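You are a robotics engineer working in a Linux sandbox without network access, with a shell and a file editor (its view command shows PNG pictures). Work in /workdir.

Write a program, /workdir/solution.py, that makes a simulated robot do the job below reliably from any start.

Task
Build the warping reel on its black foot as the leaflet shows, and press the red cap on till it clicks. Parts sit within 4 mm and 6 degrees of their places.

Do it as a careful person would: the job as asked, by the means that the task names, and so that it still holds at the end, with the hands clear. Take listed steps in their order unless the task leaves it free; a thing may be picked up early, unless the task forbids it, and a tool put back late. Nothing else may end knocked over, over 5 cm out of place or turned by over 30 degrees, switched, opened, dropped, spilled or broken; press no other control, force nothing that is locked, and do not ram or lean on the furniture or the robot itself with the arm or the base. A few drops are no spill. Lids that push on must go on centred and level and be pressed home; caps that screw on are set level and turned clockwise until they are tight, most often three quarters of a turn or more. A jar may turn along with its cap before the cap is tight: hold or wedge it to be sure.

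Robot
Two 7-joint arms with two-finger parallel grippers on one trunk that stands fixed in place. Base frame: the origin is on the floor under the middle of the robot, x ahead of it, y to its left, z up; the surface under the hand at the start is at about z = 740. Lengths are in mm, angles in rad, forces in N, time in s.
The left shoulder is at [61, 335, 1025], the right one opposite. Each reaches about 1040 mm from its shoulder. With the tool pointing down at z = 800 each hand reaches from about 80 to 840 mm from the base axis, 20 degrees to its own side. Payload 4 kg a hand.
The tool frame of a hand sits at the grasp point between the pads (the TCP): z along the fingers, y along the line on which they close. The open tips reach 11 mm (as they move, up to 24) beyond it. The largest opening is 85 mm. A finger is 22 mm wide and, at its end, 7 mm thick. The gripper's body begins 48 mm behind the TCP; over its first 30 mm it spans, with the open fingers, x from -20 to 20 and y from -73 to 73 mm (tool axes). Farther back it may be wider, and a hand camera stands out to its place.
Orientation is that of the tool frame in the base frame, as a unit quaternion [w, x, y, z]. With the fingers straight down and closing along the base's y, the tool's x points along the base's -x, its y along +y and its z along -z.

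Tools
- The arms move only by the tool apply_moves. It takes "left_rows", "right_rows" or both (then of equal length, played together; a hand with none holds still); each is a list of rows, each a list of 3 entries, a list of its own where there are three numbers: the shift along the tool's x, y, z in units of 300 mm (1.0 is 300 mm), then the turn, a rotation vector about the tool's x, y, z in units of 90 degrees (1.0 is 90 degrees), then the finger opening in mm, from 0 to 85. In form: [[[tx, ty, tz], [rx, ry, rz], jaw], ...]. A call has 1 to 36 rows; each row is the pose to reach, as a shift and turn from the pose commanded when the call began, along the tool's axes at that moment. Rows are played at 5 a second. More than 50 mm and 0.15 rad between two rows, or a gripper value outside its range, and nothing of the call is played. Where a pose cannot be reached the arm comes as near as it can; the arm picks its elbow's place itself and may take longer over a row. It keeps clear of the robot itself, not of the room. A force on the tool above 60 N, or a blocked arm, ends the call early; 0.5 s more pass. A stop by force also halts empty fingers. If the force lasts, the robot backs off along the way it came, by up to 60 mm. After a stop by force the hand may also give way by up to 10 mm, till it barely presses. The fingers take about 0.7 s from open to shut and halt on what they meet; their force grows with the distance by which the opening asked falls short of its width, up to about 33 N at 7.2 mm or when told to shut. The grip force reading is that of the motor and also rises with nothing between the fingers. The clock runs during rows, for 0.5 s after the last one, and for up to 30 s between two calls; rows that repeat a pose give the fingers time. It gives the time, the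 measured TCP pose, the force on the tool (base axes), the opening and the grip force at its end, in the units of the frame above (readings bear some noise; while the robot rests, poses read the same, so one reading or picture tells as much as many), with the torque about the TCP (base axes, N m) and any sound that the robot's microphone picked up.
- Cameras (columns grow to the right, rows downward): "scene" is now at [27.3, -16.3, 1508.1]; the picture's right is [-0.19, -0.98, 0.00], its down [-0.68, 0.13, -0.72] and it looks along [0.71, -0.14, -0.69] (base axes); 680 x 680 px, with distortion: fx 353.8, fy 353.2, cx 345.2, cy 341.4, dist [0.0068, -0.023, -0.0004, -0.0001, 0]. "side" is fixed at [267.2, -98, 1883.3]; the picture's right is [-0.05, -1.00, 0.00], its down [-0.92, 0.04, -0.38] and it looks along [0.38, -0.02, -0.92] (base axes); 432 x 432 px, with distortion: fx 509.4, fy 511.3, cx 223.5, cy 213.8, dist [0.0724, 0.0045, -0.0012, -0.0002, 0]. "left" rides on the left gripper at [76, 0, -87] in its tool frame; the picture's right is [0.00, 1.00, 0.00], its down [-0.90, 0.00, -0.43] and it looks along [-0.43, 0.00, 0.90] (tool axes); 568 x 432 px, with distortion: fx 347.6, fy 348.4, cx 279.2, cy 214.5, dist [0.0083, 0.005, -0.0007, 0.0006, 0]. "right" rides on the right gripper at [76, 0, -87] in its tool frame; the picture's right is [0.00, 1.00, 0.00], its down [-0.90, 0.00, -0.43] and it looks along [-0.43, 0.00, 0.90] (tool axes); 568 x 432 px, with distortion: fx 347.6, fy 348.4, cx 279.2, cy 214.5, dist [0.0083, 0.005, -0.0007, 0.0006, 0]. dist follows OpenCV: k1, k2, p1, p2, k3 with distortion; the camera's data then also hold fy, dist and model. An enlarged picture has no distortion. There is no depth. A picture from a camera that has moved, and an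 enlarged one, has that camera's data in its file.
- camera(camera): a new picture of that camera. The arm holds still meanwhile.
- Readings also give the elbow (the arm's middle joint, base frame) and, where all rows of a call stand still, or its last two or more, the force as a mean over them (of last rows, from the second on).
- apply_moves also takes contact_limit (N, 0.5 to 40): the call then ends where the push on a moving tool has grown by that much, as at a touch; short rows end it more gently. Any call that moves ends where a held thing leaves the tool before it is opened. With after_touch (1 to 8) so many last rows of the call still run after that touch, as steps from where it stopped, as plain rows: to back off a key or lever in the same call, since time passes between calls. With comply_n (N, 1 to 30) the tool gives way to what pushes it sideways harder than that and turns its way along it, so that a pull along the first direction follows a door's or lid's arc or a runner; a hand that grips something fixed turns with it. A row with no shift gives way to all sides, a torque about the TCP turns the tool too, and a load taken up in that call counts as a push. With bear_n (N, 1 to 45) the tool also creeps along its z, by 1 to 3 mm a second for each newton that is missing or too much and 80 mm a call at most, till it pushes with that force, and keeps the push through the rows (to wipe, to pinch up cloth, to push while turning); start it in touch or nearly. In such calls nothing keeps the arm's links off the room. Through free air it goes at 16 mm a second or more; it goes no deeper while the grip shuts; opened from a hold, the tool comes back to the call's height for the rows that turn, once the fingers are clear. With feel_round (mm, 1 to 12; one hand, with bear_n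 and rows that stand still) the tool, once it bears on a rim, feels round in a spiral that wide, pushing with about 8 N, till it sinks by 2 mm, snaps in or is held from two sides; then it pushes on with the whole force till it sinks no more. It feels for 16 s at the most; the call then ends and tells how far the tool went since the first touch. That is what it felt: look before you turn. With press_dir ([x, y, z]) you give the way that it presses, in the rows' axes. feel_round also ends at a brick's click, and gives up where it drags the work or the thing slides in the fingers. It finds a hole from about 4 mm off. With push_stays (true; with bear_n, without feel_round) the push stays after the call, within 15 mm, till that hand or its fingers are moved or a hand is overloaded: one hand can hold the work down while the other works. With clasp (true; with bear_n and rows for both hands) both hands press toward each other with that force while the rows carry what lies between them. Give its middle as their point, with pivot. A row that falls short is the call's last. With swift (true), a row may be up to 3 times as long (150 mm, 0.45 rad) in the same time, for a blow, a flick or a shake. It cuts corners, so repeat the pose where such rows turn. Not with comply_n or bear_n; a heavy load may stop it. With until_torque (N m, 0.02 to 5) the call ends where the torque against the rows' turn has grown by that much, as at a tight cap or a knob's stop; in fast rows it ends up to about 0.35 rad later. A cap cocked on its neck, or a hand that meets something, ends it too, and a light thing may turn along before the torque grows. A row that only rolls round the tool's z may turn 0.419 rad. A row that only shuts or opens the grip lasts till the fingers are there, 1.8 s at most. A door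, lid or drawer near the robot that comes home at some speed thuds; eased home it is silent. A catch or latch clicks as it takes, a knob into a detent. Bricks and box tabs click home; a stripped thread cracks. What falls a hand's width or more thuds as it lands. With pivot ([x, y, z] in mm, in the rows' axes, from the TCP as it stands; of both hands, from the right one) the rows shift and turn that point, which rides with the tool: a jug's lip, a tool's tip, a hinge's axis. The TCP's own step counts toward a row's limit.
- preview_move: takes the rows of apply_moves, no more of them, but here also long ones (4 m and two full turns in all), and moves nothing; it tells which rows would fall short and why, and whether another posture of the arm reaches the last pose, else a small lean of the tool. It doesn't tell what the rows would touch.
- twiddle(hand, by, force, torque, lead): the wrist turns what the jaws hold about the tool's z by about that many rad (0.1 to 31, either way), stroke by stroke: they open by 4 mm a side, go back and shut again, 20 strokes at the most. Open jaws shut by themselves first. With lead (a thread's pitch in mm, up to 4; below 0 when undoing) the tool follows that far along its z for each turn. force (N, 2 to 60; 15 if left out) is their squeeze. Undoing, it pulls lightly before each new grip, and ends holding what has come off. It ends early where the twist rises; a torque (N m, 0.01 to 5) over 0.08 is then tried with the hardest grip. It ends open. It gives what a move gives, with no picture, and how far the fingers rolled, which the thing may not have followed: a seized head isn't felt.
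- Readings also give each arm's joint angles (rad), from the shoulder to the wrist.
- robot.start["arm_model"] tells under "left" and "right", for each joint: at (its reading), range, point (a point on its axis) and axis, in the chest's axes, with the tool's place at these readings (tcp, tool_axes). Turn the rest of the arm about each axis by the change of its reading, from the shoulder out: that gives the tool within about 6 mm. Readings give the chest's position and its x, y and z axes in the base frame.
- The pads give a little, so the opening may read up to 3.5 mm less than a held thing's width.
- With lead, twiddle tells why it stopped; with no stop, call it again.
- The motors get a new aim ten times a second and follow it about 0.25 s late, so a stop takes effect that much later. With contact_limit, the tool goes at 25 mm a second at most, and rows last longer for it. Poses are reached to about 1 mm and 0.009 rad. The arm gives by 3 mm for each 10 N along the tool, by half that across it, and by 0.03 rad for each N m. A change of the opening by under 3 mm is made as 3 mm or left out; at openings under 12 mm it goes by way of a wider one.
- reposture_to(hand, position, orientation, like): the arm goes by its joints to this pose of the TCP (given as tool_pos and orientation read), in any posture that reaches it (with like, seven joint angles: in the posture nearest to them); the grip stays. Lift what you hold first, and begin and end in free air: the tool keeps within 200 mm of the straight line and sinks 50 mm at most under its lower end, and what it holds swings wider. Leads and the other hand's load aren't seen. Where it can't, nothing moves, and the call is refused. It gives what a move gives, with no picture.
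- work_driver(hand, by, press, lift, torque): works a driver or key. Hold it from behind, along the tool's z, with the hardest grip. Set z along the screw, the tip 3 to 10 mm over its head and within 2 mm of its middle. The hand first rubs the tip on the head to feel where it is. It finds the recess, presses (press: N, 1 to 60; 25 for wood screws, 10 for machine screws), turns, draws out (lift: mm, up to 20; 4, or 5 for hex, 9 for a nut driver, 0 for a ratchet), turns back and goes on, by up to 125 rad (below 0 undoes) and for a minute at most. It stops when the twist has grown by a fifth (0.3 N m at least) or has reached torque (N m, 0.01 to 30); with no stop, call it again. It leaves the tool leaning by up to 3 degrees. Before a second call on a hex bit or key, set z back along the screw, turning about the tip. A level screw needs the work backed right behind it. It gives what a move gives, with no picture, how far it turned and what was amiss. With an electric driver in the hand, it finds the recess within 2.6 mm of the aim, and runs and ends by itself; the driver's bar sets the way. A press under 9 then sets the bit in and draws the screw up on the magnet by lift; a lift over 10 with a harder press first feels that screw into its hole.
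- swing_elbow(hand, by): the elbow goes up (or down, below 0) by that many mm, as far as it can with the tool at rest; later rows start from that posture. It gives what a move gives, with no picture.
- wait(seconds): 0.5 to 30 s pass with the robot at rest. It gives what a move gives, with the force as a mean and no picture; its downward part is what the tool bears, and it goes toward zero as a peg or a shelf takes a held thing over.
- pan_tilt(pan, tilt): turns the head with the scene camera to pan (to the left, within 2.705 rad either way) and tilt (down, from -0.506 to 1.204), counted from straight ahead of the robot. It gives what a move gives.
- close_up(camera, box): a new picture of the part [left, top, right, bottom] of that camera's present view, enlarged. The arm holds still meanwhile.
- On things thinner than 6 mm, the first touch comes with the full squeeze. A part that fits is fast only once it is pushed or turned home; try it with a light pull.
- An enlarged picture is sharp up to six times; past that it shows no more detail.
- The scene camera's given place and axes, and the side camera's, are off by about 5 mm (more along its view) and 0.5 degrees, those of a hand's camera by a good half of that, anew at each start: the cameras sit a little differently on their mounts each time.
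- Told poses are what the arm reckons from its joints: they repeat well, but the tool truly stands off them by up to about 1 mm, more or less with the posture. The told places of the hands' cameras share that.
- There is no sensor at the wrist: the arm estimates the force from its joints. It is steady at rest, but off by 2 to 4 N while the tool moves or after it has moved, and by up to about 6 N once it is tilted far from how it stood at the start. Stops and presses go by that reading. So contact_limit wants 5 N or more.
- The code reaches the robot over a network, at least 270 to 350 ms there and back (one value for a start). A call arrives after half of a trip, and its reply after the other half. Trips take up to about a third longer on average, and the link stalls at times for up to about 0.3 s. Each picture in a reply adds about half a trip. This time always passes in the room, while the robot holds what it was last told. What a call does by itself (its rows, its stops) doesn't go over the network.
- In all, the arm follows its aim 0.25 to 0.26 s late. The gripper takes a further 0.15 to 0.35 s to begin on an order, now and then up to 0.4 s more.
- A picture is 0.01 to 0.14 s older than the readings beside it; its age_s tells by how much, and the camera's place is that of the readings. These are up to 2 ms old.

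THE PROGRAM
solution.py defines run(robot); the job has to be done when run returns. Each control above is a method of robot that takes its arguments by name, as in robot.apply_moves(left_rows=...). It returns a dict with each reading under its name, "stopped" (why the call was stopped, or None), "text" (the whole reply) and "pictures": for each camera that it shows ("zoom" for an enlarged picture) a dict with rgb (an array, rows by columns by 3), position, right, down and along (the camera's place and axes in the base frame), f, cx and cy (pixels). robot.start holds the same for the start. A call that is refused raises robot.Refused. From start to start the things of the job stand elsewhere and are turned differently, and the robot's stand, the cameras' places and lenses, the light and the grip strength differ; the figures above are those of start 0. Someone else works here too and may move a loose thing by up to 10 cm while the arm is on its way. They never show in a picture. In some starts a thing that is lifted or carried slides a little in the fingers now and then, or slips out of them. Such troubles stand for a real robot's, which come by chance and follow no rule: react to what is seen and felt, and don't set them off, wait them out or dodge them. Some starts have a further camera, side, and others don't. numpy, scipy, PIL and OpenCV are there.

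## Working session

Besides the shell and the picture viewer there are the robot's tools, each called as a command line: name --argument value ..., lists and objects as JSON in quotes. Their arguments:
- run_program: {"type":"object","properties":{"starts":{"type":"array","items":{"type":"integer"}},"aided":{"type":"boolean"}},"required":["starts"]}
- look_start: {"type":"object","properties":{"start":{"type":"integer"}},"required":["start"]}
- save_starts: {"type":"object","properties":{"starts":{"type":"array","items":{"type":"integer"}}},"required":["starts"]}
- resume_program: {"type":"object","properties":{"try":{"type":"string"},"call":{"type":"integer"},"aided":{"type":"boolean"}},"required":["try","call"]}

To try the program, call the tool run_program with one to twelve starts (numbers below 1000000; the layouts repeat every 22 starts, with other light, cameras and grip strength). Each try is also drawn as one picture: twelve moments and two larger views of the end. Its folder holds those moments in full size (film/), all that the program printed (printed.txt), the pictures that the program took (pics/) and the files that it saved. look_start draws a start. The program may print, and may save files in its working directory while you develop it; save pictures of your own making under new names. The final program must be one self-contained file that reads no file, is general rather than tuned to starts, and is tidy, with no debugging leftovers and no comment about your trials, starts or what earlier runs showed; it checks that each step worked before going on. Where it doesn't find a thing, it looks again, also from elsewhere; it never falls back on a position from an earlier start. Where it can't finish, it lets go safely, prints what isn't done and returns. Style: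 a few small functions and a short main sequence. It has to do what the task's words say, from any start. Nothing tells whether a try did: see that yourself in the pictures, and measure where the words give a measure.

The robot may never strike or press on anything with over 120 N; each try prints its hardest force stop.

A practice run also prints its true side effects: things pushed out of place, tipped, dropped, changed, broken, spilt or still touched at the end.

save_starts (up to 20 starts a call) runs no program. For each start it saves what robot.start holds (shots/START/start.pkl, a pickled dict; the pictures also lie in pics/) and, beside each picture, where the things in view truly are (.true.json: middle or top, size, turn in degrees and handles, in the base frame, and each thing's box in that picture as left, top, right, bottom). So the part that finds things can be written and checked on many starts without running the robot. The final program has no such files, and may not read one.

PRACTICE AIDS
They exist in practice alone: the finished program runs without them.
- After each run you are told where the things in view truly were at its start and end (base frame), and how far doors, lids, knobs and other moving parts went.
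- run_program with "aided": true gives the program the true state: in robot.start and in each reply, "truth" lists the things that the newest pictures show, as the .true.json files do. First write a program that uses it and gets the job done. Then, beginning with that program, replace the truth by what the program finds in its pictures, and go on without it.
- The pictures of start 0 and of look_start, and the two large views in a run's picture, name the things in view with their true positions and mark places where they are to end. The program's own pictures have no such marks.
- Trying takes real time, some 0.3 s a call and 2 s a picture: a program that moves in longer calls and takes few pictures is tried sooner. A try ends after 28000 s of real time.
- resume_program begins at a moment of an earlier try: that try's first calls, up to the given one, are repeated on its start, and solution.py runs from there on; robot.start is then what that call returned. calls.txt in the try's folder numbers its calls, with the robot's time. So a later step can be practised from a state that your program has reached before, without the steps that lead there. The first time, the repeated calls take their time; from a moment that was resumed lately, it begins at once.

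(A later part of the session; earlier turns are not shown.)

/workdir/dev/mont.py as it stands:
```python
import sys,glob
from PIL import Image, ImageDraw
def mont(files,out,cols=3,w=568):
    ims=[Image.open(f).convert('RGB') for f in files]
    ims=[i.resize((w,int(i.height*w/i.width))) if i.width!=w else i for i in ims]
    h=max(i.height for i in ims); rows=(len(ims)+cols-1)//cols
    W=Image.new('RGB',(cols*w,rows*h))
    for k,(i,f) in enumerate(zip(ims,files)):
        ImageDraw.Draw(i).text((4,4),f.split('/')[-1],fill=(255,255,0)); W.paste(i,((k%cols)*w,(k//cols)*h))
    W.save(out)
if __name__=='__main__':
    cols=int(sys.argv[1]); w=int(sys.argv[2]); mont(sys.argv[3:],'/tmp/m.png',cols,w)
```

```bash
cd /workdir && cat dev/p4_hand.py dev/p5_grip.py
```

```text
# ---------------------------------------------------------------- the hands

class Trouble(Exception):
    """A step went wrong, and has to be tried afresh."""


class Hand:
    """One arm with its gripper and its camera. Both hands share the newest readings."""

    def __init__(self, robot, name, readings):
        self.robot, self.name, self.readings = robot, name, readings
        self.side = 1 if name == "left" else -1
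        self.shoulder = np.array(readings["chest position"]) + robot.start["arm_model"][name]["point"][1]
        self.aim, self.opening = self.pose, 85.0
        self.correction = np.eye(4)
        self.held, self.grip = None, None
        self.rest = shift(400, 560 * self.side, 1030) @ pointing(30 * self.side, 15)

    @property
    def pose(self):
        w, x, y, z = self.readings[self.name + "_orientation"]
        return frame(self.readings[self.name + "_tool_pos"], Rotation.from_quat([x, y, z, w]).as_matrix())

    @property
    def width(self):
        return self.readings[self.name + "_gripper_width"]

    def note(self, reply):
        self.readings.update(reply)
        if self.held:
            self.held.pose = self.pose @ self.grip
        return reply

    def play(self, poses, **options):
        """Plays the poses as rows; tells whether they ran to the end."""
        rows = []
        for pose in poses:
            way = inv(self.aim) @ pose
            rows.append([list(way[:3, 3] / 300), list(turn_of(way) / 90), float(self.opening)])
        reply = self.note(self.robot.apply_moves(**{self.name + "_rows": rows}, **options))
        miss = inv(poses[-1]) @ self.pose
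        arrived = not reply["stopped"] and norm(miss[:3, 3]) < 5 and norm(turn_of(miss)) < 3
        if arrived and "bear_n" not in options:
            self.aim = poses[-1]
        else:
            self.aim = frame(self.pose[:3, 3], poses[-1][:3, :3]) if norm(turn_of(miss)) < 1 else self.pose
        return arrived

    def move(self, target, step=45.0, **options):
        """Moves straight to a pose, starting and ending softly; tells whether it got there."""
        start, way = self.aim, inv(self.aim) @ target
        count = int(np.ceil(1.57 * max(norm(way[:3, 3]) / step, norm(turn_of(way)) / 8, 0.5)))
        shares = (1 - np.cos(np.pi * np.arange(1, count + 1) / count)) / 2
        poses = [between(start, target, share) for share in shares]
        return all(self.play(poses[k:k + 36], **options) for k in range(0, count, 36))

    def feel(self, way, force, speed=25.0):
        """Shifts along a vector till the push grows by a force; tells whether the way was free."""
        count = min(int(np.ceil(norm(way) / (speed / 5))), 36)
        return self.play([shift(*way * (k + 1) / count) @ self.aim for k in range(count)], contact_limit=force)

    def settle(self, target, within=0.35):
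        """Corrects what the arm's joints leave over, till the measured pose is the target."""
        for gain in (1.0, 0.8, 0.7, 0.7, 0.6):
            miss = inv(self.pose) @ target
            if norm(miss[:3, 3]) < within and norm(turn_of(miss)) < 0.4:
                return
            self.play([between(self.aim, self.aim @ miss, gain)] * 2)

    def set_fingers(self, opening):
        self.opening = opening
        self.play([self.aim] * 3)

    def reaches(self, pose):
        wrist = pose[:3, 3] - WRIST_BEHIND * pose[:3, 2] - self.shoulder
        facing = abs(wrapped(bearing(pose[:3, 1]) + 90 - bearing(wrist)))
        return 280 < norm(wrist) < 718 and wrist[0] > 150 and facing < 150 and unit(wrist) @ pose[:3, 2] > -0.55

    def outward(self, point):
        """The heading from the shoulder to a point."""
        return bearing(point - self.shoulder)

    def clearance(self, pose, things, opening=None, loaded=True):
        """The least distance of the hand at a pose, and of what it holds, from the things and the table."""
        parts = hand_at(pose, self.width if opening is None else opening)
        if self.held and loaded:
            parts.append(Thing(self.held.shape, pose @ self.grip))
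        return min(min(part.clearance(things), part.lowest() - TABLE_Z) for part in parts)

    def raised(self, pose, height):
        """The pose lifted to a height, and drawn in as far as the arm's reach requires."""
        pose = shift(z=max(height - pose[2, 3], 0)) @ pose
        inward = unit((self.shoulder - pose[:3, 3] + WRIST_BEHIND * pose[:3, 2]) * (1, 1, 0))
        drawn = (shift(*inward * way) @ pose for way in range(0, 200, 10))
        return next((near for near in drawn if self.reaches(near)), pose)

    def route(self, target, things):
        """A way to the target, straight or up, across and down, that keeps clear of the things."""
        start = self.aim
        ends = [self.clearance(pose, things) for pose in (start, target)]

        def free(a, b, margin):
            way = inv(a) @ b
            count = int(max(norm(way[:3, 3]) / 15, norm(turn_of(way)) / 4)) + 2
            poses = [between(a, b, k / count) for k in range(1, count)]
            return (all(self.reaches(pose) for pose in poses[1:]) or not self.reaches(a)) and \
                all(self.clearance(pose, things) > margin for pose in poses)

        near = norm(start[:3, 3] - target[:3, 3]) < 130
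        if near and free(start, target, min(*ends, 16) - 1.5):
            return [target]
        for height in (850, 890, 930, 975, 1010, 1050, 1090, 1130) if self.held else (980, 1020, 1060, 930, 880):
            over, above = self.raised(start, height), self.raised(target, height)
            if (free(over, above, 16) and free(start, over, min(ends[0], 10) - 1.5)
                    and free(above, target, min(ends[1], 10) - 1.5)):
                return [over, above, target]
        raise Trouble("no free way for the " + self.name + " hand")

    def travel(self, target, things):
        for pose in self.route(target, things):
            if not np.allclose(pose, self.aim, atol=1e-3) and not self.move(pose):
                raise Trouble(f"the {self.name} hand was held up on its way")

    def straighten(self):
        """Goes to the rest pose by the joints, with the elbow up and the wrist unwound."""
        x, y, z, w = Rotation.from_matrix(self.rest[:3, :3]).as_quat()
        posture = [-0.6, 0.1, 0.0, 1.9, 0.0, 0.85, 0.0]
        if np.abs(np.array(self.readings[self.name + "_joint angles"]) - posture).max() > 0.45:
            self.note(self.robot.reposture_to(hand=self.name, position=list(self.rest[:3, 3]),
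                                              orientation=[w, x, y, z], like=posture))
            self.aim = self.pose

    def park(self, things):
        self.travel(self.rest, things)
        self.straighten()

    def camera_pose(self, pose):
        return pose @ CAMERA_MOUNT @ self.correction

    def view(self, around=None, radius=0.0):
        """A picture from the hand's camera: whole, or enlarged to show a radius round a point."""
        if around is None:
            picture = self.robot.camera(camera=self.name)["pictures"][self.name]
        else:
            part = zoom_box(self.robot.start["pictures"][self.name], self.camera_pose(self.pose), around, radius)
            picture = self.robot.close_up(camera=self.name, box=part)["pictures"]["zoom"]
        return View(picture, self.correction, hand_at(self.pose, self.width))

    def viewpoint(self, point, things, distances, tilts=(28, 40, 15, 55), swing=0.0, sidestep=0.0):
        """A pose from which the camera sees the point, and from which it can step to either side."""
        for distance, tilt, off in product(distances, tilts, (0, 25, -25, 50, -50, 80, -80)):
            pose = pointing(self.outward(point) + swing + off, tilt)
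            camera = self.camera_pose(pose)
            pose[:3, 3] = point - camera[:3, 3] - distance * unit(camera[:3, 2] - 0.1 * camera[:3, 1])
            stands = [pose @ shift(y=y) for y in {-sidestep, sidestep}]
            if all(self.reaches(stand) and self.clearance(stand, things) > 20 and not any(
                    thing.hides(np.array([point]), self.camera_pose(stand)[:3, 3], 6)[0] for thing in things
                    if thing.gap([point]) > 8) for stand in stands):
                return pose
        raise Trouble(f"the {self.name} hand finds no place to look from")


def zoom_box(picture, camera_pose, point, radius):
    """The part of a camera's picture that shows a radius round a point."""
    size = np.array(picture["rgb"].shape[1::-1])
    local = carry(inv(camera_pose), point)
    half = size / 2 * np.clip(picture["f"] * radius / local[2] / (size[1] / 2), 1 / 6, 1)
    middle = np.clip(picture["f"] * local[:2] / local[2] + (picture["cx"], picture["cy"]), half, size - half)
    return [int(round(value)) for value in (*(middle - half), *(middle + half))]


# ---------------------------------------------------------------- choosing grips

WIDTH = {RING: 54, ARM: 26, STAVE: 18, CAP: 22}
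TILTS = {RING: (55, 52, 58), ARM: (35, 40, 45), STAVE: (28, 34, 40, 22), CAP: (20, 27, 35)}


def low_grip(heading, tilt, width, height, depth):
    """The tool's pose round a spot: the pads' lowest corner at a height, and their middle at a depth over it."""
    pose, slope = pointing(heading, tilt), np.tan(np.radians(max(abs(tilt), 1)))
    ahead = (min(depth / slope, 22 * np.hypot(1, slope) - depth * slope) - depth * slope) / 2 * np.sign(tilt)
    corner = carry(pose, (-11 * np.sign(tilt), 0, tip_reach(width)))
    return frame(carry(turn(z=heading), (-ahead, 0, height)) - corner) @ pose


def grips(shape, tilts):
    """The ways to hold a part, each as a cost and the tool's pose in the part's own axes."""
    for (rank, tilt), heading in product(enumerate(tilts), range(0, 360, 180 if shape is ARM else 15)):
        if shape is STAVE:
            yield rank, shift(z=44) @ pointing(heading, tilt) @ shift(z=-6)
        elif shape is ARM:
            for cost, back in ((0, 46), (1.5, 58), (3, 72)):
                yield rank + cost, turn(z=heading) @ shift(-back) @ low_grip(0, tilt, 26, -7, 9)
        else:
            bottom, depth = (-2.9, 4) if shape is RING else (-6.5, 8)
            for lift in (0, 1, 2):
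                yield rank + 1.2 * lift, low_grip(heading, tilt, WIDTH[shape], bottom + lift, depth)


def has_room(hand, pose, opening, things, margin, rise):
    """Whether the empty hand can come straight down to a pose from a height over it."""
    return (hand.clearance(pose, things, opening, False) > 0.5
            and all(hand.clearance(shift(z=z) @ pose, things, opening, False) > margin
                    for z in np.linspace(9, rise, 2 + int(rise / 30))))


def awkwardness(hand, pose):
    """How far the hand is from pointing outward with its camera on top, and how stretched the arm is."""
    off = abs(wrapped(bearing(pose[:3, 1]) + 90 - hand.outward(pose[:3, 3])))
    stretch = norm(pose[:3, 3] - WRIST_BEHIND * pose[:3, 2] - hand.shoulder)
    return (off / 50) ** 2 + max(stretch - 670, 0) / 25 + 4 * abs(pose[2, 1])


def best_pose(hand, options, opening, things, rise, margins=(7, 4, 1.5)):
    """Of (cost, tool pose, note), the cheapest that the hand can come down to; None if there is none."""
    options = [option for option in options
               if hand.reaches(option[1]) and hand.reaches(shift(z=rise + 8) @ option[1])]
    options.sort(key=lambda option: option[0] + awkwardness(hand, option[1]))
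    for margin, option in product(margins, options):
        if has_room(hand, option[1], opening, things, margin, rise):
            return option
    return None


def seat_pose(hand, shape, grip, seat, things, rise):
    """The seat, turned as the part's symmetry allows, so that the hand can bring the part down onto it."""
    seats = [seat @ turn(z=spin) for spin in range(0, 360, 180 if shape is ARM else 15)]
    best = best_pose(hand, [(0, turned @ inv(grip), turned) for turned in seats], WIDTH[shape] + 10, things, rise)
    return None if best is None else best[2]
```

```bash
cd /workdir && cat dev/p6_bench.py dev/p7_job.py dev/footer.py dev/dbg.py dev/env.py dev/build.sh
```

```text
# ---------------------------------------------------------------- the work bench

HOVER = 42.0
ARM_LEVELS = (BOSS_TOP + 17, BOSS_TOP + 17, BOSS_TOP + 155, BOSS_TOP + 155)
CAP_LEVEL = 200.0


class Bench:
    """What is known of the things on the table, and the looks that keep it up to date."""

    def __init__(self, robot):
        self.robot, readings = robot, dict(robot.start)
        self.left, self.right = Hand(robot, "left", readings), Hand(robot, "right", readings)
        self.head_correction, self.table = np.eye(4), None
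        self.foot = self.leaflet = self.rack = None
        self.built, self.loose = [], []

    def parts(self, shape):
        return [part for part in self.built if part.shape is shape]

    def fixed(self):
        return [thing for thing in (self.foot, self.leaflet, self.rack, *self.built) if thing]

    def things(self, but=None):
        return [thing for thing in self.fixed() + self.loose if thing is not but]

    def bring_in(self, hand):
        """Gets the other hand out of this one's way."""
        other = self.right if hand is self.left else self.left
        if norm(other.aim[:3, 3] - other.rest[:3, 3]) > 20:
            other.park(self.things())

    def head_view(self, radius=620):
        for hand in (self.left, self.right):
            hand.park(self.things())
        part = zoom_box(self.head_picture, View(self.head_picture).pose, self.foot.at, radius)
        picture = self.robot.close_up(camera="scene", box=part)["pictures"]["zoom"]
        return View(picture, self.head_correction).keep_to(self.table)

    def find_fixtures(self):
        """Finds the table, the foot and the leaflet with the head's camera."""
        for hand in (self.left, self.right):
            hand.move(frame(hand.rest[:3, 3], hand.aim[:3, :3]))
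            hand.straighten()
        for pan, tilt in ((0, 0.85), (0.15, 0.7), (-0.15, 0.95)):
            self.left.note(self.robot.pan_tilt(pan=pan, tilt=tilt))
            self.head_picture = self.robot.camera(camera="scene")["pictures"]["scene"]
            view = View(self.head_picture)
            self.table, self.foot = table_outline(view), find_foot(view)
            self.leaflet = self.foot and find_leaflet(view.keep_to(self.table), self.foot)
            if self.leaflet:
                return
        raise Trouble("the foot and the leaflet are not in sight")

    def calibrate(self, hand):
        """Works out how the hand's camera sits on its mount, from looks at the foot."""
        self.bring_in(hand)
        marks, sights = np.array([(0, 0, 12), (0, 0, AXLE_TOP - 8)]), []
        for swing, tilt, distance in ((0, 45, 300), (45, 58, 230), (0, 28, 290), (-45, 58, 230)):
            pose = hand.viewpoint(self.foot.at + 80 * UP, self.things(), (distance, distance + 40),
                                  (tilt, tilt + 10), swing)
            hand.travel(pose, self.things())
            hand.play([hand.aim])
            view, foot = hand.view(), Thing(FOOT, self.foot.pose)
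            search([foot], [view], [], 8 if sights else 30)
            fit([foot], [view], [], (5, 5, 5, 0, 0, 0))
            if fit([foot], [view], [], (5, 5, 5, 1, 1, 0)) > 0.35:
                sights.append((view.pose, carry(inv(view.pose) @ foot.pose, marks)))
                self.foot.pose = shift(*foot.at[:2], TABLE_Z)
        if len(sights) < 2:
            raise Trouble(f"the {hand.name} hand's camera doesn't see the foot")

        def misses(values):
            correction, foot = shift(*values[:3]) @ turn(*values[3:6]), shift(*values[6:], TABLE_Z)
            errors = [(carry(inv(pose @ correction) @ foot, marks) - seen) / (0.5, 0.5, 0.8) for pose, seen in sights]
            return np.r_[np.ravel(errors), values[:6] / (2, 2, 3, 0.25, 0.25, 0.25)]

        values = least_squares(misses, np.r_[np.zeros(6), self.foot.at[:2]], loss="soft_l1").x
        hand.correction = hand.correction @ shift(*values[:3]) @ turn(*values[3:6])
        self.foot.pose = shift(*values[6:], TABLE_Z)

    def get_ready(self):
        self.find_fixtures()
        self.survey()
        seen_at, eye = self.foot.at.copy(), View(self.head_picture).pose
        self.calibrate(self.left)
        self.calibrate(self.right)
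        offset = frame(self.foot.at - seen_at)
        self.head_correction, self.table = inv(eye) @ offset @ eye, carry(offset, self.table)
        move_all([thing for thing in self.things() if thing is not self.foot], offset)
        if self.rack:
            self.inspect(self.right, self.rack.at + 30 * UP, None)

    def scan(self, views, shapes):
        """Replaces what is known of these kinds of parts by what the views show."""
        for shape in shapes:
            known = [thing for thing in self.things() if thing in self.fixed() or thing.shape is not shape]
            if shape is STAVE:
                known = [thing for thing in known if thing is not self.rack]
                racks = spot_rack(views, known)
                self.rack = racks[0] if racks else self.rack
                found = staves_in(self.rack, views, known) if racks else []
            else:
                found = {ARM: spot_arms, RING: spot_ring, CAP: spot_cap}[shape](views, known)
            for thing in found:
                thing.sure = len(views) > 1
            self.loose = found + [old for old in self.loose if old.shape is not shape or not (
                all(view.shows(old.at[None])[0] for view in views)
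                or any(shape in (RING, CAP) or norm(new.at - old.at) < 22 for new in found))]

    def survey(self):
        self.scan([self.head_view()], (ARM, STAVE, RING, CAP))

    def inspect(self, hand, point, radius, shapes=(STAVE, RING, CAP)):
        """Looks at a place from two sides, and notes the parts there."""
        self.bring_in(hand)
        distances = (300, 350, 400) if radius is None else (200, 250, 300, 350)
        pose, views = hand.viewpoint(point, self.things(), distances, sidestep=45), []
        for y in (-45, 45):
            hand.travel(pose @ shift(y=y), self.things())
            views.append(hand.view(None if radius is None else point, radius).keep_to(self.table))
        self.scan(views, shapes)

    def follow_reel(self, views, others):
        """Brings the place of the reel, and the turn of each of its arms, up to date."""
        reel, arms, staves = [self.foot, *self.built], self.parts(ARM), self.parts(STAVE)
        foot = Thing(FOOT, self.foot.pose)
        search([foot], views[:1], others + self.built, 10)
        score = fit([foot], views, others + self.built, (3, 3, 0, 0, 0, 0))
        if score < 0.3:
            raise Trouble("the foot is not where it was")
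        move_all(reel, frame((foot.at - self.foot.at) * (1, 1, 0)))
        if arms:
            search(arms + staves, views[:1], others + [self.foot], 0, 25)
        for side in range(min(len(arms), 2)):
            group = arms[side::2] + staves[2 * side:2 * side + 2]
            fit(group, views, others + [part for part in reel if part not in group], (0, 0, 0, 0, 0, 2))

    def seat(self, shape):
        """Where the next part of this shape belongs."""
        arms, count = self.parts(ARM), len(self.parts(shape))
        if shape is STAVE:
            hole = carry(arms[count // 2].pose, (HOLE_X * (1 - 2 * (count % 2)), 0, 0))
            return shift(*hole[:2], TABLE_Z + ARM_LEVELS[0] + 69)
        if shape is not ARM:
            return shift(*self.foot.at[:2], TABLE_Z + (BOSS_TOP + 4 if shape is RING else CAP_LEVEL))
        if count == 0:
            yaw = self.first_yaw()
        else:
            yaw = bearing(arms[0].pose[:3, 0]) + 90 if count == 1 else bearing(arms[count - 2].pose[:3, 0])
        return shift(*self.foot.at[:2], TABLE_Z + ARM_LEVELS[count]) @ turn(z=yaw) @ turn(x=180 * (count % 2))

    def first_yaw(self):
        """The turn for the lower cross that is clear of the leaflet and within the left hand's reach."""
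        def cost(yaw):
            poses = [shift(*self.foot.at[:2], TABLE_Z + ARM_LEVELS[0]) @ turn(z=yaw + side) for side in (0, 90)]
            tools = [shift(-46, 0, 195) @ pointing(0, 40)] * 2
            room = min(Thing(ARM, pose).clearance([self.leaflet]) for pose in poses)
            return sum(awkwardness(self.left, pose @ tool) for pose, tool in zip(poses, tools)) + (30 - room) / 3
        return min(range(-110, 0, 5), key=cost)


# ---------------------------------------------------------------- taking a part

def upright(thing):
    """Turns the pose of a part that is the same both ways up so that its z points upward."""
    if thing.shape in (RING, STAVE) and thing.pose[2, 2] < 0:
        thing.pose = thing.pose @ turn(x=180)


def rise_over(bench, shape, seat):
    """How far over its seat a part begins its way down."""
    if shape is STAVE:
        return 16 + 9.0
    return TABLE_Z + AXLE_TOP + 8 - (seat[2, 3] + shape.corners[:, 2].min())


def find(bench, hand, shape, suits):
    """A loose part of this shape that suits: seen before, or else looked for with the head and then the hand."""
    radius = {RING: 70, CAP: 45}.get(shape)

    def candidates(sure):
        things = [thing for thing in bench.loose if thing.shape is shape and thing.sure == sure]
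        return sorted(things, key=lambda thing: norm(thing.at[:2] - hand.shoulder[:2]))

    def places():
        yield from (thing.at for thing in candidates(False))
        bench.survey()
        yield from (thing.at for thing in candidates(False))

    for place in chain([None], places()):
        if place is not None:
            bench.inspect(hand, place * (1, 1, 0) + UP * min(place[2], TABLE_Z + 30), radius, [shape])
        for thing in candidates(True):
            if suits(thing):
                return thing
    raise Trouble(f"no {shape.name} is to be found")


def plan_grip(bench, hand, thing, seat):
    """A grip with which the hand can both take the part and bring it down on its seat."""
    shape, others = thing.shape, bench.things(but=thing)
    for tilt in TILTS[shape]:
        options = [(cost, thing.pose @ tool, tool) for cost, tool in grips(shape, [tilt])]
        best = best_pose(hand, options, WIDTH[shape] + 13, others, HOVER)
        if best and seat_pose(hand, shape, inv(best[2]), seat, others, rise_over(bench, shape, seat)) is not None:
            return best[2]
    return None


def take(bench, hand, thing, tool):
    """Looks at the part once more from just over it, then grips and lifts it."""
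    shape, others = thing.shape, bench.things(but=thing)
    bench.bring_in(hand)
    hand.opening = WIDTH[shape] + 13
    hover = 75 if shape is STAVE else HOVER
    hand.travel(shift(z=hover) @ thing.pose @ tool, bench.things())
    thing.sure, seen = False, Thing(shape, thing.pose)
    views = [hand.view(None if shape is ARM else carry(thing.pose, 50 * UP * (shape is STAVE)), 38)]
    search([seen], views, others, 5)
    score = fit([seen], views, others, (2, 2, 0.4, 0.5, 0.5, 2 * (shape is ARM)))
    if score < 0.4 or (shape is ARM and notch_score([seen], views, others) < 0.5):
        raise Trouble(f"the {shape.name} is not where it was")
    thing.pose = seen.pose
    target = thing.pose @ tool
    hand.move(shift(z=hover) @ target)
    free = hand.feel((14 - hover) * UP, 10)
    if free:
        hand.settle(shift(z=14) @ target, 0.6)
        free = hand.feel(-14 * UP, 7, 12) or hand.pose[2, 3] < target[2, 3] + 1.5
    if not free:
        hand.move(shift(z=30) @ hand.aim)
        raise Trouble(f"something is in the way of the fingers at the {shape.name}")
    hand.set_fingers(0)
    grip = inv(hand.pose) @ thing.pose
    hand.held, hand.grip = thing, shift(y=-carry(grip, tool[:3, 3] * (shape is STAVE))[1]) @ grip
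    bench.loose.remove(thing)
    check_hold(hand)
    hand.move(shift(z=45) @ hand.aim, 15)
    check_hold(hand)


def holds(hand):
    return hand.held is not None and -4 < hand.width - WIDTH[hand.held.shape] < 2.5


def check_hold(hand):
    if not holds(hand):
        raise Trouble(f"the {hand.held.shape.name} is not in the fingers as it should be")


# ---------------------------------------------------------------- putting a part on

def measure_held(hand, views):
    """Finds how the part sits in the fingers, where it may have slid."""
    shape, guesses = hand.held.shape, []
    pad = carry(hand.pose, (0, 0, 12))
    for angle in (0, -7, 7):
        guesses.append(Thing(shape, turn(*angle * hand.pose[:3, 1], about=pad) @ hand.held.pose))
    judge = notch_score if shape is ARM else edge_score
    best, score = best_of(guesses, views, [], (2, 2, 2, 3, 3, 2 * (shape is ARM)), 5, judge)
    if score < 0.4:
        raise Trouble(f"the {shape.name} doesn't show in the fingers")
    hand.held.pose, hand.grip = best.pose, inv(hand.pose) @ best.pose


def measure_seat(bench, hand, views, seat):
    """The seat as the views show it, from the hole or the axle's tip that the part goes on."""
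    shape = hand.held.shape
    bench.follow_reel(views, [hand.held])
    now = bench.seat(shape)
    if shape is STAVE:
        mate = Thing(ARM_END, shift(*now[:2, 3], TABLE_Z + ARM_LEVELS[0]) @ turn(z=bearing(now[:3, 3] - bench.foot.at)))
    else:
        mate = Thing(AXLE_TIP, bench.foot.pose)
    if fit([mate], views[1:], [hand.held], (1, 1, 0.3, 0, 0, 0)) < 0.3:
        raise Trouble(f"the seat of the {shape.name} doesn't show")
    spin = wrapped(bearing(now[:3, 0]) - bearing(seat[:3, 0]), 180) if shape is ARM else 0
    return frame((*mate.at[:2], now[2, 3]), (turn(z=spin) @ seat)[:3, :3])


def line_up(bench, hand):
    """Brings the held part exactly over its seat; gives the seat and the way down to it."""
    shape = hand.held.shape
    rise = rise_over(bench, shape, bench.seat(shape))
    seat = seat_pose(hand, shape, hand.grip, bench.seat(shape), bench.things(), rise)
    if seat is None:
        raise Trouble(f"the {shape.name} can't be brought to its seat with this grip")
    over = shift(z=rise) @ seat @ inv(hand.grip)
    aside = {RING: 38, ARM: 25, STAVE: 30, CAP: 24}[shape] * unit(over[:3, 1] * (1, 1, 0))
    stands = [shift(*side * aside + 6 * UP) @ over for side in (1, -1)]
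    hand.travel(max(stands, key=lambda pose: hand.clearance(pose, bench.things()) * hand.reaches(pose)
                    - awkwardness(hand, pose)), bench.things())
    hand.play([hand.aim] * 2)
    check_hold(hand)
    mate = carry(frame(seat[:3, 3]), -60 * UP) if shape is STAVE else bench.foot.at + AXLE_TOP * UP
    end = carry(hand.held.pose, -50 * UP * (shape is STAVE))
    middle = unit(mate - hand.camera_pose(hand.pose)[:3, 3]) + unit(end - hand.camera_pose(hand.pose)[:3, 3])
    views = [hand.view(), hand.view(hand.camera_pose(hand.pose)[:3, 3] + 65 * middle, 36 if shape is RING else 30)]
    measure_held(hand, views)
    seat = measure_seat(bench, hand, views, seat)
    over = shift(z=rise) @ seat @ inv(hand.grip)
    if not hand.move(over):
        raise Trouble(f"the {shape.name} was held up over its seat")
    hand.settle(over)
    return seat, rise


def lower(hand, seat):
    """Lowers the held part; gives how far over its seat it ends."""
    def left():
        return hand.held.at[2] - seat[2, 3]

    def down_to(height, force, speed):
        off = (seat[:3, 3] - hand.held.at) * (0.7, 0.7, 1)
        return hand.feel(off + height * UP, force, speed)

    if not hand.feel(-min(left() + 0.5, 34) * UP, 7, 10):
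        return left()
    while left() > 16:
        if not down_to(max(left() - 45, 14), 10, 25):
            return left()
    if left() > 0:
        down_to(-0.8, 7, 10)
    return left()


def let_go(hand):
    hand.set_fingers(round(hand.width) + 12)
    hand.held = None
    hand.move(hand.aim @ shift(z=-32), 15)


def check_seated(bench, hand, shape, seat):
    """Looks whether the part that was let go sits in its place, and if so counts it to the reel."""
    part = Thing(shape, seat)
    views = [hand.view(None if shape is ARM else carry(seat, 55 * UP * (shape is STAVE)), 40)]
    search([part], views, bench.fixed(), 3, 8 * (shape is ARM))
    score = fit([part], views, bench.fixed(), (2, 2, 4, 2, 2, 3 * (shape is ARM)))
    if score < 0.4 or abs(part.at[2] - seat[2, 3]) > 3.5 or angle_between(part.pose[:3, 2], seat[:3, 2]) > 5:
        raise Trouble(f"the {shape.name} doesn't sit in its place")
    part.pose = seat @ turn(z=turn_of(inv(seat) @ part.pose)[2] * (shape is ARM))
    bench.built.append(part)


def press_cap(hand, seat):
    down = hand.aim[:3, :3].T @ -UP
    hand.play([hand.aim] * 8, bear_n=28, press_dir=list(down))
    print(hand.readings["text"][:300], hand.readings.get("sound"))


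def put_on(bench, hand):
    shape = hand.held.shape
    seat, rise = line_up(bench, hand)
    left = lower(hand, seat)
    check_hold(hand)
    if shape is CAP:
        press_cap(hand, seat)
    elif left > 2.5:
        hand.move(shift(z=rise - left) @ hand.aim, 15)
        raise Trouble(f"the {shape.name} stopped {left:.0f} mm over its seat")
    let_go(hand)
    check_seated(bench, hand, shape, seat)


def add_part(bench, shape):
    """Puts the next part of this shape on the reel; tells whether that worked."""
    hand = bench.left if shape is ARM else bench.right
    for _ in range(4):
        try:
            if not holds(hand):
                hand.held, seat = None, bench.seat(shape)
                thing = find(bench, hand, shape, lambda part: shape is not ARM or part.pose[2, 2] * seat[2, 2] > 0.8)
                upright(thing)
                tool = plan_grip(bench, hand, thing, seat)
                if tool is None:
                    raise Trouble(f"the {shape.name} can't be taken as it lies")
                take(bench, hand, thing, tool)
            put_on(bench, hand)
            return True
        except Trouble as trouble:
            print(trouble)
    return False


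def run(robot):
    bench = Bench(robot)
    bench.get_ready()
    for shape in (RING, ARM, ARM, STAVE, STAVE, STAVE, STAVE, ARM, ARM, CAP):
        if not add_part(bench, shape):
            print("not done:", shape.name)
            break
    for hand in (bench.left, bench.right):
        hand.park(bench.things())


# ================================================================ DEV FOOTER
import time as _time, pickle as _pickle, traceback as _tb, inspect as _insp
_S = dict(n=0, bench=None, truth={}, t0=_time.time())
def _desc(t):
    return f"{t.shape.name or 'x'} {np.round(t.at,1).tolist()} yaw {bearing(t.pose[:3,0]):.1f} lean {np.round(np.degrees(np.arcsin(np.clip(t.pose[:2,2],-1,1))),1).tolist()}{'' if t.pose[2,2]>0 else ' DOWN'}"
def _log(*a):
    b=_S['bench']; print(f"[{b.left.readings.get('time',0):.0f}s #{_S['n']}]" if b else '', *a)
class _Robot:
    def __init__(s, r): s._r=r; s.start=r.start
    def __getattr__(s, name):
        f=getattr(s._r,name)
        if not callable(f): return f
        def g(**k):
            r=f(**k); _S['n']+=1
            if 'truth' in r: _S['truth']=r['truth']
            if r.get('stopped'): _log('   stopped:',r['stopped'][:110])
            for key in r:
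                if 'sound' in key or 'hear' in key: _log('   SOUND',r[key])
            for p in r.get('pictures',{}).values(): p['call']=_S['n']
            return r
        return g
def _ov(tag, things, views, others=()):
    ims=[]
    for view in views:
        im=np.clip(view.rgb,0,255).astype(np.uint8)[:,:,::-1].copy()
        for t in things:
            P,_=visible_edges([t],view,[o for o in list(others)+list(things) if o is not t])
            for u,v in view.pixels(P): cv2.circle(im,(int(round(u*16)),int(round(v*16))),10,(255,255,0),-1,cv2.LINE_AA,4)
        ims.append(cv2.copyMakeBorder(im,0,max(0,440-im.shape[0]),0,0,cv2.BORDER_CONSTANT))
    h=min(i.shape[0] for i in ims)
    cv2.imwrite(f"ov_{_S['n']:03d}_{tag}.jpg",np.hstack([i[:h] for i in ims]),[1,88])
_names={id(v):k for k,v in list(globals().items()) if isinstance(v,Shape)}
def _dump(tag, views, **extra):
    b=_S['bench']; T=lambda t:t and (_names[id(t.shape)],t.pose.copy(),t.sure)
    _pickle.dump(dict(tag=tag,views=[(v._call,v._corr,v._hand) for v in views],foot=T(b.foot),leaflet=T(b.leaflet),rack=T(b.rack),built=[T(t) for t in b.built],loose=[T(t) for t in b.loose],table=b.table,
        hands={h.name:(h.pose,T(h.held),h.grip,h.correction) for h in (b.left,b.right)},truth=_S['truth'],**extra),open(f"st_{_S['n']:03d}_{tag}.pkl",'wb'))
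_vi=View.__init__
def _view_init(s,picture,correction=np.eye(4),hand=()):
    _vi(s,picture,correction,hand); s._call=np.array(picture['position']).tolist()+[picture['f'],picture['cx'],picture['cy']]; s._corr=correction; s._hand=(hand[0].pose,hand[0].shape.corners[:,1].max()*2-15) if len(hand) else None
View.__init__=_view_init
def _wrap(owner,name,after=None,before=None):
    f=owner[name] if isinstance(owner,dict) else getattr(owner,name)
    def g(*a,**k):
        if before: before(*a,**k)
        r=None
        try:
            r=f(*a,**k); return r
        finally:
            if after:
                try: after(r,*a,**k)
                except Exception: _tb.print_exc()
    if isinstance(owner,dict): owner[name]=g
    else: setattr(owner,name,g)
_G=globals()
_wrap(Bench,'__init__',lambda r,b,*a:_S.update(bench=b))
_wrap(Bench,'find_fixtures',lambda r,b:_log('fixtures',_desc(b.foot),_desc(b.leaflet)))
_wrap(Bench,'calibrate',lambda r,b,h:_log('calib',h.name,np.round(h.correction[:3,3],2),np.round(turn_of(h.correction),2),_desc(b.foot)))
def _after_scan(r,b,views,shapes):
    _log('scan',len(views),[s.name for s in shapes]); _ov('scan',b.things(),views)
    for t in b.loose+[b.rack]*(STAVE in shapes and b.rack is not None):
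        if t.shape in shapes or t is b.rack: _log('     ',_desc(t),t.sure,round(edge_score([t],views,b.things(but=t)),2))
_wrap(Bench,'scan',_after_scan,lambda b,views,shapes:_dump('scan',views,shapes=[_names[id(s)] for s in shapes]))
def _after_fit(r,things,views,others,slack,*a,**k):
    who=_insp.stack()[2].function
    if who in ('take','check_seated','measure_seat','calibrate','follow_reel','check_reel'): _log('   fit',who,_desc(things[0]),r and round(r,2))
    if who in ('take','check_seated','calibrate'): _ov(who,things,views,others); _dump(who,views,thing=(_names[id(things[0].shape)],things[0].pose))
_wrap(_G,'fit',_after_fit)
def _tool(p): return f"at {np.round(p[:3,3],1).tolist()} head {wrapped(bearing(p[:3,1])+90):.0f} tilt {np.degrees(np.arccos(-p[2,2])):.0f}"
_wrap(_G,'take',lambda r,b,h,t,tool:_log('took',h.name,h.width,_tool(h.pose),h.readings[h.name+'_joint angles']),lambda b,h,t,tool:_log('TAKE',_desc(t),_tool(t.pose@tool)))
def _before_held(h,views): _S['g0']=h.held.pose.copy(); _dump('held',views)
_wrap(_G,'measure_held',lambda r,h,views:_log('held',_desc(h.held),'moved',np.round(h.held.at-_S['g0'][:3,3],1),np.round(turn_of(h.held.pose@inv(_S['g0'])),1),round(edge_score([h.held],views),2)),_before_held)
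_wrap(_G,'measure_seat',lambda r,b,h,views,seat:(_log('seat',r is not None and np.round(r[:3,3],1),_tool(h.pose),h.readings[h.name+'_joint angles']),_ov('seat',[h.held,b.foot]+b.built,views)))
_wrap(_G,'lower',lambda r,h,seat:_log('lowered: left',r and round(r,1),'off',np.round(h.held.at-seat[:3,3],1),h.readings[h.name+'_ft_force']),lambda h,seat:_log('over: off',np.round(h.held.at-seat[:3,3],1)))
_run=run
def run(robot):
    try: _run(_Robot(robot))
    finally: _log('END wall',round(_time.time()-_S['t0']),'cpu',round(_time.process_time()))
# dev helpers: exec'd on top of the solution's namespace
import json, glob
def load(f, corr=np.eye(4), opening=None):
    d=json.load(open(f.replace('.png','.json'))); d={k:(np.array(v) if isinstance(v,list) else v) for k,v in d.items()}
    d['rgb']=cv2.imread(f)[:,:,::-1].copy(); v=View(d,corr)
    if opening is not None: v.hand=hand_at(v.pose@inv(corr)@inv(CAMERA_MOUNT),opening)
    return v
def overlay(view, things, others=(), k=1):
    im=np.clip(view.rgb,0,255).astype(np.uint8)[:,:,::-1].copy()
    if k!=1: im=cv2.resize(im,None,fx=k,fy=k,interpolation=cv2.INTER_CUBIC)
    if things:
        P,_=visible_edges(things,view,others)
        for u,v in view.pixels(P):
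            cv2.circle(im,(int(round(((u+.5)*k-.5)*16)),int(round(((v+.5)*k-.5)*16))),12,(255,255,0),-1,cv2.LINE_AA,4)
    return im
def classes(view):
    im=np.zeros(view.rgb.shape,np.uint8)
    for n,c in dict(green=(0,90,0),grey=(80,80,80),tan=(110,170,200),orange=(0,120,255),red=(0,0,255),white=(255,255,255)).items(): im[view.colours[n]>0]=c
    return im
def sheet(ims,cols=3,w=568,out='/tmp/m.png'):
    ims=[cv2.resize(i,(w,int(i.shape[0]*w/i.shape[1])),interpolation=cv2.INTER_AREA) for i in ims]; h=max(i.shape[0] for i in ims)
    W=np.zeros((h*((len(ims)+cols-1)//cols),w*cols,3),np.uint8)
    for k,i in enumerate(ims): W[(k//cols)*h:(k//cols)*h+i.shape[0],(k%cols)*w:(k%cols+1)*w]=i
    cv2.imwrite(out,W)
def desc(t): return f"{t.shape.name} at {np.round(t.at,2)} yaw {bearing(t.pose[:3,0]):.2f} axis {np.round(np.degrees(np.arcsin(np.clip(t.pose[:2,2],-1,1))),1)}{'' if t.pose[2,2]>0 else ' DOWN'}"
np.set_printoptions(precision=2,suppress=True,linewidth=170)
import glob
for _f in sorted(glob.glob('/workdir/dev/p[0-9]_*.py'))+['/workdir/dev/dbg.py']: exec(compile(open(_f).read(),_f,'exec'))
#!/bin/bash
cd /workdir; cat dev/p[0-9]_*.py > solution.py
[ "$1" = final ] || cat dev/footer.py >> solution.py
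python3 -c "import ast;ast.parse(open('/workdir/solution.py').read())"; wc -l solution.py
```

```bash
cd /workdir && ls runs/005_start0 runs/005_start0/pics | head -120; cat runs/005_start0/printed.txt; cat runs/005_start0/calls.txt | tail -60
```

```text
runs/005_start0:
calls.txt
film
film.png
ov_009_scan.jpg
ov_013_calibrate.jpg
ov_016_calibrate.jpg
ov_019_calibrate.jpg
ov_023_calibrate.jpg
ov_030_calibrate.jpg
ov_033_calibrate.jpg
ov_036_calibrate.jpg
ov_039_calibrate.jpg
ov_045_scan.jpg
ov_049_take.jpg
ov_063_seat.jpg
ov_067_seat.jpg
ov_071_seat.jpg
ov_075_seat.jpg
pics
printed.txt
solution.py
st_009_scan.pkl
st_013_calibrate.pkl
st_016_calibrate.pkl
st_019_calibrate.pkl
st_023_calibrate.pkl
st_030_calibrate.pkl
st_033_calibrate.pkl
st_036_calibrate.pkl
st_039_calibrate.pkl
st_045_scan.pkl
st_049_take.pkl
st_063_held.pkl
st_067_held.pkl
st_071_held.pkl
st_075_held.pkl

runs/005_start0/pics:
000_left.json
000_left.png
000_right.json
000_right.png
000_scene.json
000_scene.png
000_side.json
000_side.png
008_scene.json
008_scene.png
011_zoom.json
011_zoom.png
016_left.json
016_left.png
020_left.json
020_left.png
024_left.json
024_left.png
029_left.json
029_left.png
038_right.json
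038_right.png
042_right.json
042_right.png
045_right.json
045_right.png
049_right.json
049_right.png
054_right.json
054_right.png
056_right.json
056_right.png
061_zoom.json
061_zoom.png
078_right.json
078_right.png
079_zoom.json
079_zoom.png
082_right.json
082_right.png
083_zoom.json
083_zoom.png
087_right.json
087_right.png
088_zoom.json
088_zoom.png
091_right.json
091_right.png
092_zoom.json
092_zoom.png
[26s #6] fixtures foot [686.1, -141.8, 740.0] yaw 0.0 lean [0.0, 0.0] x [856.2, -109.5, 740.0] yaw -0.2 lean [0.0, -0.0]
[30s #9] scan 1 ['cross arm', 'stave', 'bearing ring', 'cap']
[30s #9]       cap [576.3, -420.8, 751.0] yaw 0.0 lean [0.0, 0.0] False 0.76
[30s #9]       bearing ring [614.7, -358.9, 751.0] yaw -0.0 lean [0.0, -0.0] False 0.82
[30s #9]       stave [698.3, -391.6, 825.2] yaw -0.9 lean [-0.1, 0.6] False 0.71
[30s #9]       stave [698.6, -332.1, 825.1] yaw -0.9 lean [0.1, 0.5] False 0.74
[30s #9]       stave [755.9, -392.2, 824.9] yaw -0.9 lean [-0.1, 0.5] False 0.75
[30s #9]       stave [756.2, -332.7, 824.7] yaw -0.9 lean [-0.2, 0.6] False 0.75
[30s #9]       cross arm [702.6, 94.1, 755.0] yaw 0.4 lean [0.0, -0.0] False 0.8
[30s #9]       cross arm [702.1, 149.2, 755.0] yaw 0.4 lean [-0.0, -0.0] DOWN False 0.83
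[30s #9]       cross arm [701.2, 204.3, 755.0] yaw 0.4 lean [0.0, 0.0] False 0.82
[30s #9]       cross arm [700.6, 259.5, 755.0] yaw 0.3 lean [-0.0, 0.0] DOWN False 0.82
[30s #9]       rack [686.0, -364.2, 740.0] yaw -0.9 lean [-0.0, -0.0] False 0.77
[40s #13]    fit calibrate foot [692.6, -136.5, 741.8] yaw -0.0 lean [0.0, 0.0] 0.72
[40s #13]    fit calibrate foot [692.5, -136.8, 742.5] yaw 0.0 lean [-0.1, 0.3] 0.73
[45s #16]    fit calibrate foot [692.9, -137.0, 741.1] yaw 0.0 lean [-0.0, 0.0] 0.71
[45s #16]    fit calibrate foot [692.9, -137.4, 741.2] yaw 0.0 lean [-0.3, 0.2] 0.72
[49s #19]    fit calibrate foot [693.6, -136.8, 744.0] yaw 0.0 lean [0.0, 0.0] 0.83
[49s #19]    fit calibrate foot [693.4, -137.5, 742.9] yaw -0.0 lean [0.2, 0.3] 0.85
[56s #23]    fit calibrate foot [694.4, -136.2, 743.3] yaw 0.0 lean [0.0, 0.0] 0.77
[56s #23]    fit calibrate foot [694.1, -136.4, 743.0] yaw 0.0 lean [0.2, -0.0] 0.77
[56s #23] calib left [ 1.85 -0.19  2.8 ] [ 0.01 -0.21  0.06] foot [693.5, -138.0, 740.0] yaw 0.0 lean [0.0, 0.0]
[72s #30]    fit calibrate foot [692.0, -137.6, 738.4] yaw 0.0 lean [-0.0, 0.0] 0.67
[72s #30]    fit calibrate foot [692.5, -137.9, 738.1] yaw 0.0 lean [-0.5, 0.2] 0.7
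[76s #33]    fit calibrate foot [691.3, -137.7, 739.7] yaw 0.0 lean [-0.0, 0.0] 0.69
[76s #33]    fit calibrate foot [692.4, -137.4, 738.2] yaw -0.0 lean [-0.6, -0.2] 0.71
[80s #36]    fit calibrate foot [691.1, -137.5, 739.4] yaw -0.0 lean [-0.0, 0.0] 0.8
[80s #36]    fit calibrate foot [691.7, -137.8, 738.7] yaw 0.0 lean [-0.3, 0.1] 0.81
[85s #39]    fit calibrate foot [693.5, -136.9, 736.3] yaw 0.0 lean [0.0, 0.0] 0.71
[85s #39]    fit calibrate foot [693.4, -137.1, 736.4] yaw 0.0 lean [-0.2, 0.3] 0.71
[85s #39] calib right [ 1.61 -3.5  -1.56] [-0.33 -0.2   0.07] foot [693.1, -137.7, 740.0] yaw 0.0 lean [0.0, 0.0]
[94s #45] scan 2 ['stave', 'bearing ring', 'cap']
[94s #45]       cap [581.5, -420.9, 729.8] yaw 0.7 lean [40.8, 5.2] True 0.69
[94s #45]       bearing ring [622.8, -357.4, 750.2] yaw 0.1 lean [7.1, -2.0] True 0.93
[94s #45]       stave [708.2, -390.8, 823.1] yaw 0.0 lean [0.7, 0.4] True 0.71
[94s #45]       stave [709.0, -330.7, 823.1] yaw 0.0 lean [-0.0, 0.1] True 0.7
[94s #45]       stave [767.0, -390.7, 823.1] yaw 0.0 lean [-0.3, 0.4] True 0.72
[94s #45]       stave [767.0, -330.9, 822.9] yaw 0.0 lean [-0.2, 0.4] True 0.69
[94s #45]       rack [698.1, -360.5, 740.0] yaw 0.0 lean [-0.0, 0.0] False 0.6
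[94s #45] TAKE bearing ring [622.8, -357.4, 750.2] yaw 0.1 lean [7.1, -2.0] at [617.3, -355.9, 768.2] head -15 tilt 48
[103s #49]    fit take bearing ring [623.1, -357.1, 749.9] yaw 0.1 lean [6.8, -1.9] 0.91
[116s #57] took right 53.9 at [617.2, -356.0, 813.2] head -15 tilt 48 [0.744, 0.986, 0.953, 2.253, 0.443, -0.693, -1.121]
[124s #63] held bearing ring [683.3, -101.0, 959.3] yaw 29.9 lean [-4.3, -1.1] moved [ 0.2 -0.2 -0.4] [ 1.1 -4.3  0. ] 0.94
[124s #63]    fit follow_reel foot [692.7, -136.5, 740.0] yaw 0.0 lean [0.0, 0.0] 0.71
[124s #63]    fit measure_seat x [693.0, -136.5, 740.0] yaw 0.0 lean [0.0, -0.0] 0.0
[124s #63] seat False at [675.0, -102.9, 977.1] head 15 tilt 55 [0.967, 0.599, 0.805, 1.96, 0.754, -0.351, -1.068]
the seat of the bearing ring doesn't show
[127s #67] held bearing ring [682.6, -100.0, 958.4] yaw 29.9 lean [-2.4, -0.8] moved [ 0.2 -0.5 -0.9] [ 0.6 -2.6  0. ] 0.93
[127s #67]    fit follow_reel foot [693.1, -137.9, 740.0] yaw 0.0 lean [-0.0, 0.0] 0.71
[127s #67]    fit measure_seat x [693.1, -137.9, 740.0] yaw 0.0 lean [0.0, 0.0] 0.0
[127s #67] seat False at [675.5, -101.1, 977.8] head 15 tilt 50 [0.801, 0.525, 0.56, 1.88, 1.025, -0.162, -1.257]
the seat of the bearing ring doesn't show
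[131s #71] held bearing ring [682.6, -100.2, 958.9] yaw 29.8 lean [-0.1, 0.2] moved [-0.2  0.2  0. ] [-0.2 -0.   0. ] 0.94
[131s #71]    fit follow_reel foot [693.1, -137.8, 740.0] yaw 0.0 lean [-0.0, -0.0] 0.74
[131s #71]    fit measure_seat x [693.1, -137.8, 740.0] yaw 0.0 lean [0.0, 0.0] 0.0
[131s #71] seat False at [676.5, -101.2, 978.5] head 15 tilt 48 [0.539, 0.487, 0.19, 1.824, 1.183, 0.024, -1.323]
the seat of the bearing ring doesn't show
[136s #75] held bearing ring [702.8, -173.9, 959.4] yaw 29.9 lean [0.0, -0.1] moved [-0.1 -0.1 -0.1] [ 0.3  0.  -0. ] 0.93
[136s #75]    fit follow_reel foot [695.7, -138.1, 740.0] yaw -0.0 lean [0.0, 0.0] 0.7
[136s #75]    fit measure_seat x [695.7, -138.1, 740.0] yaw 0.0 lean [0.0, 0.0] 0.0
[136s #75] seat False at [696.8, -174.8, 979.1] head 15 tilt 48 [0.188, 0.48, -0.049, 1.829, 1.258, -0.007, -1.223]
the seat of the bearing ring doesn't show
not done: bearing ring
[146s #78] END wall 203 cpu 11
19 49.6 s camera
20 53.0 s apply_moves
21 54.6 s apply_moves
22 55.6 s apply_moves
23 55.9 s camera
24 58.0 s apply_moves
25 63.5 s apply_moves
26 66.3 s reposture_to
27 70.2 s apply_moves
28 71.2 s apply_moves
29 72.2 s apply_moves
30 72.5 s camera
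31 74.8 s apply_moves
32 75.8 s apply_moves
33 76.1 s camera
34 79.2 s apply_moves
35 80.2 s apply_moves
36 80.5 s camera
37 84.3 s apply_moves
38 85.3 s apply_moves
39 85.6 s camera
40 87.5 s apply_moves
41 90.5 s apply_moves
42 91.5 s apply_moves
43 91.8 s camera
44 93.6 s apply_moves
45 93.9 s camera
46 98.1 s apply_moves
47 100.6 s apply_moves
48 102.7 s apply_moves
49 103.0 s close_up
50 104.2 s apply_moves
51 106.2 s apply_moves
52 107.4 s apply_moves
53 108.6 s apply_moves
54 109.8 s apply_moves
55 111.9 s apply_moves
56 114.1 s apply_moves
57 115.9 s apply_moves
58 118.3 s apply_moves
59 121.2 s apply_moves
60 122.4 s apply_moves
61 123.6 s apply_moves
62 123.9 s camera
63 124.3 s close_up
64 125.9 s apply_moves
65 127.1 s apply_moves
66 127.4 s camera
67 127.9 s close_up
68 129.7 s apply_moves
69 130.9 s apply_moves
70 131.2 s camera
71 131.7 s close_up
72 134.3 s apply_moves
73 135.5 s apply_moves
74 135.8 s camera
75 136.3 s close_up
76 137.8 s apply_moves
77 142.4 s apply_moves
78 145.8 s reposture_to
```

```bash
cd /workdir/runs/005_start0 && python3 ../../dev/mont.py 1 1136 ov_045_scan.jpg ov_063_seat.jpg ov_075_seat.jpg
```

```text
(no output)
```

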